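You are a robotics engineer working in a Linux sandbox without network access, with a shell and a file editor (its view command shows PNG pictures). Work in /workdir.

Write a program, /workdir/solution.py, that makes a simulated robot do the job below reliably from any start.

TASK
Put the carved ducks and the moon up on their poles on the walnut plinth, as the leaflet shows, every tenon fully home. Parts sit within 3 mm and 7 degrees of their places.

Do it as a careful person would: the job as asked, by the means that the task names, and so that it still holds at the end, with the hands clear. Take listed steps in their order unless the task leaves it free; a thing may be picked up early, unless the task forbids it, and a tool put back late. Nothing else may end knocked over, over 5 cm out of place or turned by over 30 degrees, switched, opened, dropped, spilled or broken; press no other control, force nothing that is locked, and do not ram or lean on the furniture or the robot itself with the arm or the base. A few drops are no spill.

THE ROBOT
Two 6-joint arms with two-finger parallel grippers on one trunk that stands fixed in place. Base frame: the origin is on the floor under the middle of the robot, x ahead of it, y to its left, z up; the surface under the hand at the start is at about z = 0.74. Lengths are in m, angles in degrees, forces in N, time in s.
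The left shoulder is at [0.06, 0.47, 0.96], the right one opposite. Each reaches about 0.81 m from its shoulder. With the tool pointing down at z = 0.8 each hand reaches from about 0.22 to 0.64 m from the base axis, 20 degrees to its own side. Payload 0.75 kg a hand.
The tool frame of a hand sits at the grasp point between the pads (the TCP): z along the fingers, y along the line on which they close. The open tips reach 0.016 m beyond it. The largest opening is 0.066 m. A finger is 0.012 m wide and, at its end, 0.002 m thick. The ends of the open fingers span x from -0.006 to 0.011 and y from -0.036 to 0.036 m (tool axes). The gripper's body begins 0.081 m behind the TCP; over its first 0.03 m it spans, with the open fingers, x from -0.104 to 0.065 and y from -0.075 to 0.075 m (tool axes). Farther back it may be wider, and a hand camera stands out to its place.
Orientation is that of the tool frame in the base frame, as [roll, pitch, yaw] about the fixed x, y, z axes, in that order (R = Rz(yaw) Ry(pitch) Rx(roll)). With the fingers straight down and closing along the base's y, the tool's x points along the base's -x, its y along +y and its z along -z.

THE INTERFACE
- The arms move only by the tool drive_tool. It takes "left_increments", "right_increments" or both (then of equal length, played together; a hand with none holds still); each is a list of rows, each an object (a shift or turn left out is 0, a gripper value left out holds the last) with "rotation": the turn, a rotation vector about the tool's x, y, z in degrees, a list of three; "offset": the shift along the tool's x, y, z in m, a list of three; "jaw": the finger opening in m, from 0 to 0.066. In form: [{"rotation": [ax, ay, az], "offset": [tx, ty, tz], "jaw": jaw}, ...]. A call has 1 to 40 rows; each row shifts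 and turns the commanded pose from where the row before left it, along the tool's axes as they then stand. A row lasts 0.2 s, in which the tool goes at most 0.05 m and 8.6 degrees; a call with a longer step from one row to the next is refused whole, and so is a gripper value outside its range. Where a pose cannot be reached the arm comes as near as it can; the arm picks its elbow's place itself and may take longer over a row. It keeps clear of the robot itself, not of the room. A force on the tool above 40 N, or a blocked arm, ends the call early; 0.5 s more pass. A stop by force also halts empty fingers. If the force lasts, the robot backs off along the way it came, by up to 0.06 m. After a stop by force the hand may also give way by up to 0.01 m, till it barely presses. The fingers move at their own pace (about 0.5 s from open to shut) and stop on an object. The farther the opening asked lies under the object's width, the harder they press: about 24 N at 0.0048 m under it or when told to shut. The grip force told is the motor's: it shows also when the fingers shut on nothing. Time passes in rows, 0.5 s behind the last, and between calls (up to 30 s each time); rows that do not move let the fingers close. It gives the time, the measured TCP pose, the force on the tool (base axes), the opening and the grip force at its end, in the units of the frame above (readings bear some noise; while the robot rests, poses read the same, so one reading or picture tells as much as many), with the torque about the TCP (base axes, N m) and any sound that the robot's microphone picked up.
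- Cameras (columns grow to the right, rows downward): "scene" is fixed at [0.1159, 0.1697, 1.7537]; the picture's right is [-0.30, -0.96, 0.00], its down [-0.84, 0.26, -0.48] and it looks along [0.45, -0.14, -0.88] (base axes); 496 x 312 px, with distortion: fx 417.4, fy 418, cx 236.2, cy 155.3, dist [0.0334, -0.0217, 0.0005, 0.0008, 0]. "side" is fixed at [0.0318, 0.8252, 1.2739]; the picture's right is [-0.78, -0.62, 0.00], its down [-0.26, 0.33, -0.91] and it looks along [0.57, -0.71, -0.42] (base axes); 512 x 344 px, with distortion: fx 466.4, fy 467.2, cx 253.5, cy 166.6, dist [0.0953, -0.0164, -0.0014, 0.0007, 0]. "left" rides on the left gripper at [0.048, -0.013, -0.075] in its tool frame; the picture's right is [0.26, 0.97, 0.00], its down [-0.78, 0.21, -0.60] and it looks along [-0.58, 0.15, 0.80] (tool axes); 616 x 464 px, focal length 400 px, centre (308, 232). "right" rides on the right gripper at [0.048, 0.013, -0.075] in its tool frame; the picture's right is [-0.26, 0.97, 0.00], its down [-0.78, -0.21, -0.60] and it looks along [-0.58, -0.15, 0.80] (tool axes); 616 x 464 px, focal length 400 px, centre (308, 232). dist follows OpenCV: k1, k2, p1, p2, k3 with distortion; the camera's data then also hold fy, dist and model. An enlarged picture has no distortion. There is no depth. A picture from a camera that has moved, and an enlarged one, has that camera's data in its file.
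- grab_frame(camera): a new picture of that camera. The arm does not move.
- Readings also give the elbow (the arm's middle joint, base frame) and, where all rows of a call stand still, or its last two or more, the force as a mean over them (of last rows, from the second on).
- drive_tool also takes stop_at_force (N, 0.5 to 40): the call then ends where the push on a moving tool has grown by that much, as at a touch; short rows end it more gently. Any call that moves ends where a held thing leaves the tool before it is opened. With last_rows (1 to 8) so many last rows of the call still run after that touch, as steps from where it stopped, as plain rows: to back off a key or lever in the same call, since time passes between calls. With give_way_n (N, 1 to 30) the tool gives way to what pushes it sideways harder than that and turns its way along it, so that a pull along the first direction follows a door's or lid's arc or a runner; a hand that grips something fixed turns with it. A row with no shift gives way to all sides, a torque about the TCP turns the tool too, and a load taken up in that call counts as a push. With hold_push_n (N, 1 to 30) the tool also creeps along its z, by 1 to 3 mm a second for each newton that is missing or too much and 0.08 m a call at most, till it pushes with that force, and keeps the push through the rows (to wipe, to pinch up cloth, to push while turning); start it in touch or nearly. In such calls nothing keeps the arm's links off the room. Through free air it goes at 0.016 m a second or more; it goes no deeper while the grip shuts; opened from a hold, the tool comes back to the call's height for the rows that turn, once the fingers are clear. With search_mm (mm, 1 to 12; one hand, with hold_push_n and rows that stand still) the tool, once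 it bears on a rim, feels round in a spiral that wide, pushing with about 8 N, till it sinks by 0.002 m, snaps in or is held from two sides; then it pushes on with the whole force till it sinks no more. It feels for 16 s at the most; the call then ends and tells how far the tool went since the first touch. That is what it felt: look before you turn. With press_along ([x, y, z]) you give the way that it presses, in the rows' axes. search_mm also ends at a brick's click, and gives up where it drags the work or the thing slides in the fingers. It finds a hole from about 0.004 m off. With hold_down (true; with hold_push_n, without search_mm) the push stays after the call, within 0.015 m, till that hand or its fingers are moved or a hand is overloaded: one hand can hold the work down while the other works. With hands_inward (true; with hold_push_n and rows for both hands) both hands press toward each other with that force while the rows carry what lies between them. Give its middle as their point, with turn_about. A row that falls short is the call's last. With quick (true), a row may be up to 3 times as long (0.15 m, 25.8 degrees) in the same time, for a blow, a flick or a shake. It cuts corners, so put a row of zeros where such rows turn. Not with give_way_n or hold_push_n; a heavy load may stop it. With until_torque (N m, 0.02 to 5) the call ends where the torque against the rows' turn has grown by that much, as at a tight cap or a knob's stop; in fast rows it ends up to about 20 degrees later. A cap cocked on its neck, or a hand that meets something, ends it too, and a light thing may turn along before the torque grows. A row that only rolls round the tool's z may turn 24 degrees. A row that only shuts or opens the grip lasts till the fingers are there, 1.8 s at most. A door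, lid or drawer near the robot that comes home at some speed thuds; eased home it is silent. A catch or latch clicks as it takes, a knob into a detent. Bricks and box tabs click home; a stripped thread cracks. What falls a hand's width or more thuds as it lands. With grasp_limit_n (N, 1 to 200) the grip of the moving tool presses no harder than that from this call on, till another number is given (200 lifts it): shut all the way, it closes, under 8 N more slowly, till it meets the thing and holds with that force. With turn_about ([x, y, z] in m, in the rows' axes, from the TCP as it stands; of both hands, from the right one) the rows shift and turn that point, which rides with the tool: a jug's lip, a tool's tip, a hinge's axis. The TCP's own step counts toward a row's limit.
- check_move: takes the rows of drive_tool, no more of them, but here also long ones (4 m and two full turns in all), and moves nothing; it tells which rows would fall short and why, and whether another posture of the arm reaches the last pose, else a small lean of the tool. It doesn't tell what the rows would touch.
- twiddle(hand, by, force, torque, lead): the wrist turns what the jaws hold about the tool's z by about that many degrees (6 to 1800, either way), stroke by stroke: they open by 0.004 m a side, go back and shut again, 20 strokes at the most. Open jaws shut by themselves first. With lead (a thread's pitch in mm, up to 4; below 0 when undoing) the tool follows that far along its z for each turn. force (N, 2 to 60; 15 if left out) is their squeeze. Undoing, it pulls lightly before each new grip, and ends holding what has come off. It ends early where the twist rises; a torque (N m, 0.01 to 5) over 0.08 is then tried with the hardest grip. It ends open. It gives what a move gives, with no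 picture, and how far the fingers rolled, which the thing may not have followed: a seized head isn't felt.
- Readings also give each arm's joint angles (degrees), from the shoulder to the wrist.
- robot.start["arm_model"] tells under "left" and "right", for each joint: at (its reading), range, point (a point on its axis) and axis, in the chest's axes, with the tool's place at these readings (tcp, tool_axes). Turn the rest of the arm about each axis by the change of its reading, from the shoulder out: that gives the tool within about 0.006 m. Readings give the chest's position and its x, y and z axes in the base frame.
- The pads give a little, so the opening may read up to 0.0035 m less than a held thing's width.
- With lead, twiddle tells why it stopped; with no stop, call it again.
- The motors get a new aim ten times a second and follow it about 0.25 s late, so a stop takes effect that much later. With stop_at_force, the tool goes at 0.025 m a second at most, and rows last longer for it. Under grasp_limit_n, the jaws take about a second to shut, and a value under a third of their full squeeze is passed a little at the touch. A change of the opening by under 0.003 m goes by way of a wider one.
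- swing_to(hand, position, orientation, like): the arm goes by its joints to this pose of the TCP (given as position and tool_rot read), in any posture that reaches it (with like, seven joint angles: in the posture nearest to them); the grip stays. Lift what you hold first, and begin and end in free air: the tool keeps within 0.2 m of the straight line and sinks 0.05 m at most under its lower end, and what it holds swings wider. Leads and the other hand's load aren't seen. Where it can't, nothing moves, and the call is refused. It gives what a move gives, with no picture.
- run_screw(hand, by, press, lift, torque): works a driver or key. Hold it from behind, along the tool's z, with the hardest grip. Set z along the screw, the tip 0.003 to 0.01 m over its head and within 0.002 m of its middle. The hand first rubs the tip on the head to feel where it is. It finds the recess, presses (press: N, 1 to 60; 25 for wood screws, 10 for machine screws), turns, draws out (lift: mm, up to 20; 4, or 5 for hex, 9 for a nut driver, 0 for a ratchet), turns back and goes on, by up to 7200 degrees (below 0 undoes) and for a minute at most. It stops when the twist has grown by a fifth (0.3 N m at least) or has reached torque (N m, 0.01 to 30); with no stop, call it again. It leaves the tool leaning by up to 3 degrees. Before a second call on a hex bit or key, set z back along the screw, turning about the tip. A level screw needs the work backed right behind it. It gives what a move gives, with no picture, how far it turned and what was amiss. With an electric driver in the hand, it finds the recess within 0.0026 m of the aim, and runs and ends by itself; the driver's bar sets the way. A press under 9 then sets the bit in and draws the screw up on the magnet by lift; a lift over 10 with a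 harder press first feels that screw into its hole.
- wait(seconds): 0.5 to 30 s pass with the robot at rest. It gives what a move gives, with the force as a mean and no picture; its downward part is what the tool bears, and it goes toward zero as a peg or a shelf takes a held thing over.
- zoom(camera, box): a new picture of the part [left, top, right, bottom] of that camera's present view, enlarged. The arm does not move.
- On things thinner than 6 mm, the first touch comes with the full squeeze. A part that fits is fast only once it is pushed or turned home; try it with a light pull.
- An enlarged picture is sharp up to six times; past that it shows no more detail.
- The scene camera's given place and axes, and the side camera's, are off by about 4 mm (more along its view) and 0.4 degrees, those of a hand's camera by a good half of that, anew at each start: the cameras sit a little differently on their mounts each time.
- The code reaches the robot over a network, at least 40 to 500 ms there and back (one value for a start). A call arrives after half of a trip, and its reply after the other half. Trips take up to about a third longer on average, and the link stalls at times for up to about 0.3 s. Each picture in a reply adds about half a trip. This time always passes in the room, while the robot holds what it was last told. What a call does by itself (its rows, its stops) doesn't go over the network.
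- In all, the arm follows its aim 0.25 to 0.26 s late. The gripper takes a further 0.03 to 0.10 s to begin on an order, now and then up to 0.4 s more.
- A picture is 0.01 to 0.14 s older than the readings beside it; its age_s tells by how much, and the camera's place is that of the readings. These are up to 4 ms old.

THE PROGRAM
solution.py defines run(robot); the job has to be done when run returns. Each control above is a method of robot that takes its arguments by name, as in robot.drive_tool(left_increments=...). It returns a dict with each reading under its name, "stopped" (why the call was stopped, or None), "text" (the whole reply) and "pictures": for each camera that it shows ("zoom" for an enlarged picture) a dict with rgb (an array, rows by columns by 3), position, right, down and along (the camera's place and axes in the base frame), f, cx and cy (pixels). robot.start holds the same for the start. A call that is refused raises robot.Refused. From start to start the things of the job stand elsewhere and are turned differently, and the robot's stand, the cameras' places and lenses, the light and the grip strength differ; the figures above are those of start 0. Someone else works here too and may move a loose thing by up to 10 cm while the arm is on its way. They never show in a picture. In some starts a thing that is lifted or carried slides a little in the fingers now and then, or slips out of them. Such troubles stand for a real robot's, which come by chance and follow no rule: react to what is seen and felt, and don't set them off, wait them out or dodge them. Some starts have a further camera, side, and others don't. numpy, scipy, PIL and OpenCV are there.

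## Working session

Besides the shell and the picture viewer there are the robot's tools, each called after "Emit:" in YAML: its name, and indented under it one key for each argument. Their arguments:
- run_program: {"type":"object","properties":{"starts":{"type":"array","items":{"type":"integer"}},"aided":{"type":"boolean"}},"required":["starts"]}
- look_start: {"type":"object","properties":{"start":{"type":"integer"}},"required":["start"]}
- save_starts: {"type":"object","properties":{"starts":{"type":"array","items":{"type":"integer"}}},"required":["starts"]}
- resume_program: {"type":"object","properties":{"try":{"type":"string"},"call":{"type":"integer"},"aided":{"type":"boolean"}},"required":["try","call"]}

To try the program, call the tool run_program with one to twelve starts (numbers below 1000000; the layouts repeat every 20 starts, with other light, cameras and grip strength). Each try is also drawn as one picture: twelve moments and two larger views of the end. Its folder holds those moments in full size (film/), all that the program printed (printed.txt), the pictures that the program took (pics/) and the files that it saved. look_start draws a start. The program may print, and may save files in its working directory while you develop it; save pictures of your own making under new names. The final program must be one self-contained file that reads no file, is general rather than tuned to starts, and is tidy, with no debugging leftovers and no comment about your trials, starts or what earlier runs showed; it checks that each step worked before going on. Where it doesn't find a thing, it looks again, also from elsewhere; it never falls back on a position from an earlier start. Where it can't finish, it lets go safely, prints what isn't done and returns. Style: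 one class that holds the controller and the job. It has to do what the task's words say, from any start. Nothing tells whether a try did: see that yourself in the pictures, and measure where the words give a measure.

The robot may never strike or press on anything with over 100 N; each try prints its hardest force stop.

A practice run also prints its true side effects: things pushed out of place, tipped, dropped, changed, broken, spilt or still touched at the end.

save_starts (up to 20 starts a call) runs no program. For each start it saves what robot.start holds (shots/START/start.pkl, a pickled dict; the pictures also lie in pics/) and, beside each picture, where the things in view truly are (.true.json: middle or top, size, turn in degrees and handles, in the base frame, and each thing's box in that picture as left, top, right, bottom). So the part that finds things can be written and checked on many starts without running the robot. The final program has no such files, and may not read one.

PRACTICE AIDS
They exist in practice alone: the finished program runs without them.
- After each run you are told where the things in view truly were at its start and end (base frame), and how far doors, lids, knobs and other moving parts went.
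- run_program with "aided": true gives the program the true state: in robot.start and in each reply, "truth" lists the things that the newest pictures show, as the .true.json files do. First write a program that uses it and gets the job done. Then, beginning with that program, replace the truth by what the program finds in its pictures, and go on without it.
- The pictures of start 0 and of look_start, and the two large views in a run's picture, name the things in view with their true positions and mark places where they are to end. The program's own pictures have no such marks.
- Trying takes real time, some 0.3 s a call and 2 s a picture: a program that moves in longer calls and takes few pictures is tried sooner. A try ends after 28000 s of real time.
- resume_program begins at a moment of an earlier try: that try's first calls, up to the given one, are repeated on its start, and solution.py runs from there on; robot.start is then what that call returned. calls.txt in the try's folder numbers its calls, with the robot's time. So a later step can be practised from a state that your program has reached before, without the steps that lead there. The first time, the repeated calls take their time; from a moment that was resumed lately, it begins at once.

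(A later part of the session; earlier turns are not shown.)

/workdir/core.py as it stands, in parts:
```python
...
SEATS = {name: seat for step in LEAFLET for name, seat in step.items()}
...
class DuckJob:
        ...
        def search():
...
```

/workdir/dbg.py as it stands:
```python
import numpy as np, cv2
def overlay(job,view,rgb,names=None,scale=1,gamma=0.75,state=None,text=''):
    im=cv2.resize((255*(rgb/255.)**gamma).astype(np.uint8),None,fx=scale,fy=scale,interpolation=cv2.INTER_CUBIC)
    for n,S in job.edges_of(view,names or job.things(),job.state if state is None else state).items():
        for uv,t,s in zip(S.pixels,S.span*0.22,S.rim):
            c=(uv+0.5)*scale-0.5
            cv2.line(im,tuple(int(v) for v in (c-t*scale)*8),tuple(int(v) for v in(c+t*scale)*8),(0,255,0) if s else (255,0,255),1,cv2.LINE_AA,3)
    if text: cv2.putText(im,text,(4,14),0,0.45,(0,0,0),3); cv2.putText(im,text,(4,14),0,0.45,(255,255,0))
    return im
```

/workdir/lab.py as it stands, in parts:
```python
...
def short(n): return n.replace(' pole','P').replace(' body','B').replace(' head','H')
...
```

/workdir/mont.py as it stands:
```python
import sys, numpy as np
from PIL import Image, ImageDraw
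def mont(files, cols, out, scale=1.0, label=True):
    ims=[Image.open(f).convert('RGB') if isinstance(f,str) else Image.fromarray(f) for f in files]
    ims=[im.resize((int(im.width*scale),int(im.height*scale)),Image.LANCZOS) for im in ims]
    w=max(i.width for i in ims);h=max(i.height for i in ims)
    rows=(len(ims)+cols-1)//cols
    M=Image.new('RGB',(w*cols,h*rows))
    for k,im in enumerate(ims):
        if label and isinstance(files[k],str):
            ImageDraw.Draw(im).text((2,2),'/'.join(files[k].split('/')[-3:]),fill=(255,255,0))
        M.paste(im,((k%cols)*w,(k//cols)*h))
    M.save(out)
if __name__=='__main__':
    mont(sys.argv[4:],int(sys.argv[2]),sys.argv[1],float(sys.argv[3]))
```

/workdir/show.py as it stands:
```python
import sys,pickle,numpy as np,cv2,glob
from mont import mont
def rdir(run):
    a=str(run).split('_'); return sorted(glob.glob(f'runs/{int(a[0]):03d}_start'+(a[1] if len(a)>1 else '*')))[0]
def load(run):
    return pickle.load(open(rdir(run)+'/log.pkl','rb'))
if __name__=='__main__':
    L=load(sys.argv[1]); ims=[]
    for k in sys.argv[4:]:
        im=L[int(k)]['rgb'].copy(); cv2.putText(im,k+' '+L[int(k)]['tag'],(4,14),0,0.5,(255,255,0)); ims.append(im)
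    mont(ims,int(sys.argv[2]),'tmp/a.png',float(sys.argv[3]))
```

View /workdir/tmp/a.png

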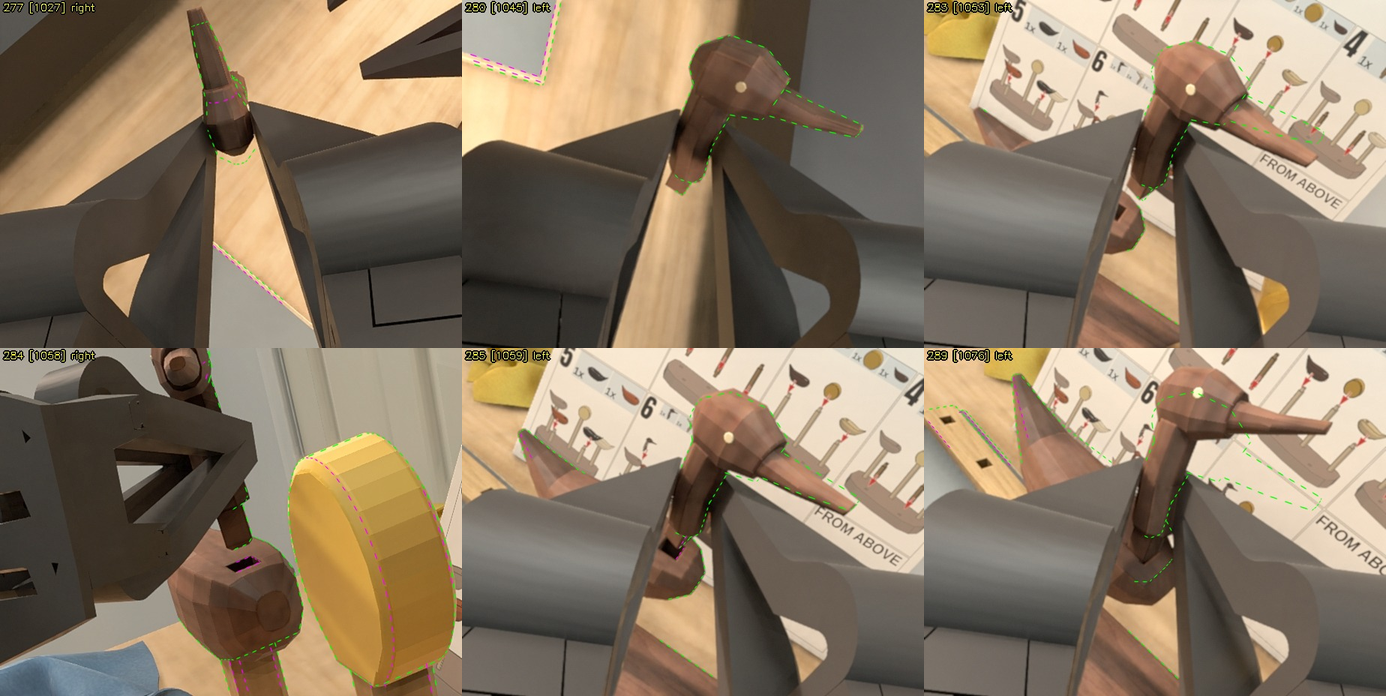

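```bash
cd /workdir && cat > t23.py <<'E'
"routes and in-hand deviations for installs with many steps"
import sys,glob,re
from show import rdir
lim=int(sys.argv[1]); pat=sys.argv[2]
for run in sys.argv[3:]:
    cur=None
    for blk in open(rdir(run)+'/notes.txt').read().split('===== ')[1:]:
        if not blk.startswith('install') or not re.search(pat,blk.split('\n')[0]): continue
        L=[l for l in blk.split('\n') if ' route ' in l or ' in hand ' in l]
        if sum(' in hand ' in l for l in L)>=lim:
            print(run,blk.split('\n')[0])
            for l in L:
                if ' route ' in l: print('   ',re.sub(r'np.float64\(([^)]*)\)',r'\1',l.split('cost')[1]),end='')
                else: print('  =>',' '.join(f'{float(x):.0f}' for x in l.split('[')[2].split(']')[0].split()))
            print()
E
python3 t23.py 3 'body' 24_33 24_35 24_38 24_29 24_32 | cut -c1-130; python3 t23.py 3 'head' 24_{33,35,37,38,20,22,24,26,29,32} | cut -c1-130
```

```text
24_33 install walnut body t=603
     9.0 right (10, 0, 14) [ 0.    0.26 -0.97] -> left (-10, 0, 13.7)  => 0 -0 2 -0 0 -0
     7.3 right None [ 0.02  0.27 -0.96] -> left (-10, 0, 13.7)  => -2 -2 -1 -6 1 2
     2.5 left None [-0.07 -0.75 -0.65] -> right (26, 0, 15.4)  => -0 -0 1 -0 -2 -3
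     4.3 right None [-0.05  1.   -0.04] -> left (10, 0, 14)  => -0 -0 -1 0 0 0
     0.3 left None [-0.5  -0.82 -0.29]
24_33 install cherry body t=1180
     8.0 right (17, 0, 14) [ 0.01  0.26 -0.97] -> left (-10, 0, 13.7)  => -2 0 1 0 -0 -1
     6.3 right None [ 0.    0.25 -0.97] -> left (-10, 0, 13.7)  => -2 -1 -1 0 3 1
     6.8 left None [-0.2  -0.73 -0.65] -> right (26, 0, 15.4)  => -1 0 1 1 -1 -0
     6.4 right None [-0.32  0.78 -0.53] -> left (-10, 0, 13.7)  => -1 -2 -0 -1 2 6
     3.5 left None [-0.29 -0.8  -0.53]
24_35 install walnut body t=710
     8.7 right (10, 0, 14) [-0.    0.26 -0.97] -> left (-10, 0, 13.7)  => -2 -0 1 -1 1 -0
     6.9 right None [-0.    0.26 -0.96] -> left (-10, 0, 13.7)  => -3 0 -0 -0 1 -0
     2.4 left None [-0.06 -0.75 -0.65] -> right (26, 0, 15.4)  => -1 -0 1 -0 -0 0
     4.3 right None [-0.08  0.99 -0.09] -> left (10, 0, 14)  => 0 -0 0 -0 0 0
     0.2 left None [-0.51 -0.81 -0.3 ]
24_35 install cherry body t=1309
     8.6 right (17, 0, 14) [ 0. -0. -1.] -> left (-10, 0, 13.7)  => -1 0 1 -0 0 -0
     7.6 right None [ 0. -0. -1.] -> left (-10, 0, 13.7)  => -4 -2 -0 -1 1 1
     6.5 left None [-0.34 -0.7  -0.63] -> right (26, 0, 15.4)  => 2 1 0 0 -1 -1
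     7.1 right None [-0.23  0.86 -0.46] -> left (-10, 0, 13.7)  => 0 0 -1 -0 0 -0
     2.5 left None [-0.39 -0.88 -0.28]
24_38 install walnut body t=682
     8.5 right (10, 0, 14) [ 0.    0.26 -0.97] -> left (-10, 0, 13.7)  => -0 -0 -1 -1 0 0
     6.9 right None [ 0.01  0.26 -0.97] -> left (-10, 0, 13.7)  => -1 -0 -1 -5 2 1
     2.4 left None [-0.04 -0.76 -0.65] -> right (26, 0, 15.4)  => 1 1 -0 1 -2 -3
     3.9 right None [-0.07  0.98 -0.21] -> left (10, 0, 14)  => -1 -0 -0 -0 1 -0
     0.3 left None [-0.2  -0.97 -0.16]
24_38 install cherry body t=1325
     8.4 right (17, 0, 14) [ 0.    0.26 -0.97] -> left (-10, 0, 13.7)  => 0 0 -1 0 0 -0
     6.8 right None [-0.    0.26 -0.97] -> left (-10, 0, 13.7)  => -2 2 -0 0 2 1
     5.0 left None [-0.21 -0.73 -0.65] -> right (17, 0, 14)  => 1 -0 2 -1 0 1
     6.9 right None [-0.44  0.75 -0.49] -> left (-10, 0, 13.7)  => -0 -3 -0 -1 1 2
     3.0 left None [-0.38 -0.77 -0.51]
24_29 install pale body t=439
     10.1 right (3, 0, 14) [ 0. -0. -1.] -> left (26, 0, 15.4)  => -1 0 1 1 -0 0
     8.7 right None [ 0. -0. -1.] -> left (26, 0, 15.4)  => 2 0 -0 -0 -2 -0
     4.0 left None [-0.24 -0.71 -0.66] -> right (10, 0, 14)  => 1 0 1 0 0 0
     0.8 right None [-0.12  0.89 -0.44]
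24_29 install cherry body t=1358
     8.5 right (10, 0, 14) [-0.01  0.26 -0.97] -> left (-10, 0, 13.7)  => 0 -0 2 -0 0 -0
     7.3 right None [-0.01  0.26 -0.97] -> left (-10, 0, 13.7)  => -1 -0 -1 -4 2 0
     4.5 left None [-0.05 -0.76 -0.65] -> right (10, 0, 14)  => -1 0 1 0 0 -0
     7.2 right None [-0.35  0.74 -0.57] -> left (-10, 0, 13.7)  => -1 -1 -0 -0 0 0
     4.8 left None [-0.59 -0.77 -0.25] -> right (10, 0, 14)  => 0 0 -1 0 -1 0
     6.7 right None [-0.17  0.83 -0.53] -> left (-10, 0, 13.7)  => -1 -1 -0 -0 0 -0
     2.6 left None [-0.43 -0.82 -0.38]
24_32 install walnut body t=584
     8.5 right (10, 0, 14) [ 0.    0.26 -0.97] -> left (-10, 0, 13.7)  => -1 -0 2 -0 0 -0
     6.9 right None [ 0.    0.26 -0.97] -> left (-10, 0, 13.7)  => -1 0 -1 -6 2 1
     2.4 left None [-0.05 -0.77 -0.64] -> right (26, 0, 15.4)  => 1 0 -0 1 -2 -1
     4.0 right None [-0.08  0.97 -0.24] -> left (10, 0, 14)  => -0 -0 -0 0 1 -0
     0.3 left None [-0.25 -0.97 -0.05]
24_32 install cherry body t=1102
     7.8 right (17, 0, 14) [ 0. -0. -1.] -> left (-10, 0, 13.7)  => -0 -0 1 -0 0 1
     6.8 right None [ 0.01 -0.01 -1.  ] -> left (-10, 0, 13.7)  => -4 -0 -1 -3 2 2
     4.5 left None [-0.35 -0.7  -0.62] -> right (10, 0, 14)  => 1 0 2 0 0 -1
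     7.2 right None [-0.38  0.8  -0.47] -> left (-10, 0, 13.7)  => -2 -0 -1 0 -0 0
     6.4 left None [-0.53 -0.83 -0.17] -> right (26, 0, 15.4)  => 0 -1 0 1 -1 1
     7.0 right None [-0.24  0.86 -0.44] -> left (-10, 0, 13.7)  => 0 1 -1 -1 0 -0
     2.3 left None [-0.44 -0.86 -0.26]
24_33 install pale head t=1422
     8.1 right (-1, 0, 39.5) [-0.   -0.01 -1.  ] -> left (-2.4, 0, 12)  => 0 0 -1 0 0 -0
     6.6 right None [-0.   -0.01 -1.  ] -> left (-2.4, 0, 12)  => -2 3 1 4 7 -15
     10.1 left None [-0.31 -0.54 -0.78] -> right (-1, 0, 39.5)  => -0 1 1 2 0 -1
     8.6 right None [-0.24  0.62 -0.75] -> left (-2.4, 0, 12)  => -1 -1 -0 -1 4 0
     9.0 left None [-0.27 -0.83 -0.48] -> right (-1, 0, 39.5)  => 1 0 -1 1 0 -1
     6.8 right None [-0.32  0.76 -0.56] -> left (-2.4, 0, 12)  => -1 4 1 4 8 -21
     10.3 left None [-0.3  -0.74 -0.6 ] -> right (-1, 0, 39.5)  => 1 0 1 1 1 3
     8.6 right None [-0.01  0.69 -0.73] -> left (-2.4, 0, 12)  => -0 5 -2 3 4 15

24_33 install black head t=2297
     7.4 right (-1, 0, 39.5) [-0.  0. -1.] -> left (-3, 0, 18)  => -1 0 2 1 1 -0
     6.7 right None [-0. -0. -1.] -> left (-2.4, 0, 12)  => -1 4 1 1 7 1
     7.2 left None [-0.44 -0.7  -0.56] -> right (-1, 0, 39.5)  => -1 0 0 -0 0 0
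     2.6 right None [ 0.1   0.83 -0.55]
24_24 install black head t=1610
     7.3 right (-1, 0, 39.5) [-0.    0.01 -1.  ] -> left (-3, 0, 18)  => -1 1 2 2 0 0
     6.8 right None [-0.01 -0.   -1.  ] -> left (-2.4, 0, 12)  => -2 1 1 1 6 -0
     9.3 left None [-0.44 -0.71 -0.55] -> right (-1, 0, 39.5)  => -3 -1 0 -0 0 2
     4.1 right None [-0.19  0.82 -0.54]
24_29 install black head t=2103
     8.1 right (-1, 0, 39.5) [-0.02  0.26 -0.97] -> left (-2.4, 0, 12)  => 0 1 2 1 -1 -1
     9.0 right None [-0.02  0.25 -0.97] -> left (-2.4, 0, 12)  => -1 0 1 2 2 0
     9.0 left None [-0.33 -0.79 -0.52] -> right (-1, 0, 39.5)  => -0 0 -0 0 0 0
     6.6 right None [-0.33  0.78 -0.54] -> left (-2.4, 0, 12)  => -2 -6 -2 -8 0 -20
     1.9 left None [-0.44 -0.65 -0.62]
24_32 install pale head t=1399
     8.8 right (-1, 0, 39.5) [ 0.   -0.01 -1.  ] -> left (-2.4, 0, 12)  => -2 0 0 1 1 0
     7.7 right None [ 0.01 -0.01 -1.  ] -> left (-2.4, 0, 12)  => -1 4 1 3 8 -16
     10.3 left None [-0.48 -0.61 -0.63] -> right (-1, 0, 39.5)  => 1 2 1 3 -1 -1
     8.5 right None [-0.41  0.61 -0.68] -> left (-2.4, 0, 12)  => -2 -1 -0 -3 4 0
     9.0 left None [-0.47 -0.79 -0.39] -> right (-1, 0, 39.5)  => -0 0 1 1 1 -0
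     7.1 right None [-0.46  0.8  -0.38] -> left (-2.4, 0, 12)  => -1 4 -1 3 6 -12
     2.5 left None [-0.47 -0.6  -0.65]
```

```bash
cd /workdir && cat > t24.py <<'E'
"own-view shares of held parts"
import sys,glob,pickle,collections
from lab import *
from show import rdir
D=collections.defaultdict(list); low=[]
for run in sys.argv[1:]:
    for f in sorted(glob.glob(rdir(run)+'/snap/*.pkl'),key=lambda f:int(f.split('/')[-1][:-4])):
        d=pickle.load(open(f,'rb')); S=d['after']; k=f.split('/')[-1][:-4]
        for n,(p,b,at) in S['frames'].items():
            if n in SEATS and p==d['camera']:
                v=d['shares'].get(n,0); D[n.split()[-1]].append(v)
                if v<.68: low.append(f'{run}:{k}:{short(n)}:{v*100:.0f}')
for k,v in D.items(): print(k,len(v),np.percentile(v,[1,5,10,25,50,90]))
print(' '.join(low))
E
python3 t24.py 24_{33,35,37,38,20,22,24,26,29,32}
```

```text
pole 204 [0.73 0.79 0.8  0.83 0.85 0.87]
body 391 [0.64 0.69 0.71 0.77 0.83 0.89]
moon 44 [0.51 0.67 0.76 0.81 0.84 0.87]
head 284 [0.51 0.69 0.74 0.77 0.79 0.84]
24_33:210:cherryB:66 24_33:237:paleH:67 24_20:222:cherryB:63 24_20:226:cherryB:60 24_20:277:walnutH:53 24_20:279:walnutH:55 24_20:283:walnutH:51 24_20:285:walnutH:51 24_20:289:walnutH:39 24_20:290:walnutH:38 24_22:118:walnutB:62 24_22:124:walnutB:64 24_22:190:cherryB:67 24_24:198:cherryB:66 24_26:244:cherryB:65 24_29:232:blackB:67 24_29:251:cherryB:66 24_29:253:cherryB:66 24_29:362:blackH:67 24_32:023:middleP:66 24_32:091:moon:49 24_32:093:moon:54 24_32:097:moon:65 24_32:181:blackB:63 24_32:183:blackB:66 24_32:187:blackB:68 24_32:202:cherryB:64 24_32:204:cherryB:68 24_32:277:paleH:60 24_32:279:paleH:62 24_32:321:walnutH:67 24_32:323:walnutH:58 24_32:327:walnutH:51
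```

```bash
cd /workdir && sed -n '/===== review/,/FAIL/p' runs/024_start32/notes.txt | cut -c1-250 | head -40; sed -n '/===== review/,$p' runs/024_start24/notes.txt | cut -c1-280 | head
```

```text
[1369] ===== review t=2231
[1376] pic 363 left f450 1.1s plinth:86 board:81 rack:89 middleP:89 longestP:72 longP:81 paleB:64 moon:76 walnutB:85 shortP:82 blackB:84 cherryB:75 paleH:75 cherryH:80 walnutH:79 blackH:76
[1376] pic 364 scene f908 0.9s plinth:89 board:81 rack:79 middleP:83 longestP:86 longP:81 paleB:86 moon:74 walnutB:82 shortP:84 blackB:89 cherryB:83 paleH:76 cherryH:76 walnutH:85 blackH:70
[1376] pic 365 side f970 0.3s board:84
[1376] RECALL shortest pole
[1376] measure 363 left {}
[1376] measure 364 scene {}
[1376] measure 365 side {}
[1376] recall shortest pole False
[1377] FIND shortest pole
[1378] measure 366 scene {'shortest pole': 0.86}
[1379] measure 367 scene {'shortest pole': 0.0}
[1380] measure 368 side {}
[1381] measure 369 side {}
[1383] measure 371 scene {'shortest pole': 0.67}
[1383] measure 371 scene {'shortest pole': 0.73}
[1383] measure 371 scene {'shortest pole': 0.38}
[1383] measure 371 scene {'shortest pole': 0.52}
[1383] measure 371 scene {'shortest pole': 0.46}
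[1383] measure 371 scene {'shortest pole': 0.75}
[1383] measure 371 scene {'shortest pole': 0.51}
[1383] measure 371 scene {'shortest pole': 0.53}
[1384] measure 372 scene {'shortest pole': 0.64}
[1384] measure 372 scene {'shortest pole': 0.38}
[1384] measure 372 scene {'shortest pole': 0.75}
[1384] measure 372 scene {'shortest pole': 0.45}
[1384] measure 372 scene {'shortest pole': 0.43}
[1384] measure 372 scene {'shortest pole': 0.76}
[1384] measure 372 scene {'shortest pole': 0.37}
[1384] measure 372 scene {'shortest pole': 0.46}
[1385] measure 373 scene {'shortest pole': 0.66}
[1385] measure 373 scene {'shortest pole': 0.74}
[1385] measure 373 scene {'shortest pole': 0.56}
[1385] measure 373 scene {'shortest pole': 0.62}
[1385] measure 373 scene {'shortest pole': 0.39}
[1385] measure 373 scene {'shortest pole': 0.43}
[1385] measure 373 scene {'shortest pole': 0.51}
[1385] measure 373 scene {'shortest pole': 0.49}
[1386] measure 374 scene {'shortest pole': 0.38}
[1386] measure 374 scene {'shortest pole': 0.0}
[1092] ===== review t=1816
[1099] pic 301 left f453 3.3s plinth:88 board:78 middleP:76 longestP:82 longP:77 paleB:78 moon:83 walnutB:84 shortP:79 blackB:82 cherryB:86 paleH:76 cherryH:86 walnutH:87 blackH:80
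[1099] pic 302 scene f912 0.9s plinth:90 board:84 rack:79 middleP:85 longestP:79 longP:81 paleB:84 moon:81 walnutB:88 shortP:84 blackB:89 cherryB:87 paleH:78 cherryH:84 walnutH:81 blackH:81
[1099] pic 303 side f943 1.6s plinth:73 board:84 middleP:71 longestP:72 longP:81 paleB:76 moon:80 walnutB:86 shortP:80 shortestP:86 blackB:67 cherryB:80 paleH:75 cherryH:84 walnutH:86 blackH:81
```

```bash
cd /workdir && ls && wc -l src/*.py core.py && cat mk.sh && cat ed.py && cat tmp/wrap.py
```

```text
__pycache__
b2.py
bundle.py
core.py
dbg.py
dd.py
dev.py
dry.py
ed.py
eng.py
fing.py
fing2.py
grip.py
grip6.py
jerr.py
kin.py
lab.py
mk.sh
mont.py
ov.py
params.json
pics
plan1.py
plot.py
rect.py
rs.py
runs
sand.py
shapes.py
shots
show.py
solution.py
src
start0
t1.py
t10.py
t11.py
t12.py
t13.py
t14.py
t15.py
t16.py
t17.py
t18.py
t19.py
t2.py
t20.py
t21.py
t22.py
t23.py
t24.py
t3.py
t4.py
t5.py
t6.py
t7.py
t8.py
t9.py
tmp
views.py
   151 src/a_geometry.py
   198 src/b_shapes.py
   110 src/b_tkinds.py
    99 src/c_vision.py
   299 src/d_filter.py
   144 src/e_motion.py
   108 src/e_plan.py
   136 src/e_route.py
   180 src/f_search.py
   193 src/g_hands.py
    82 src/h_job.py
  1700 core.py
  3400 total
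#!/bin/bash
cd /workdir; cat src/[a-z]_*.py > core.py
def sub(p,a,b,n=1):
    s=open(p).read(); assert s.count(a)>=1,(p,a); open(p,'w').write(s.replace(a,b) if n==0 else s.replace(a,b,n))
def between(p,a,b,new):
    s=open(p).read(); i=s.index(a); k=s.index(b,i) if b else len(s); open(p,'w').write(s[:i]+new+s[k:])
import sys; sys.path.insert(0,"/workdir")
from lab import *
def run(robot): Lab(robot).work()
```

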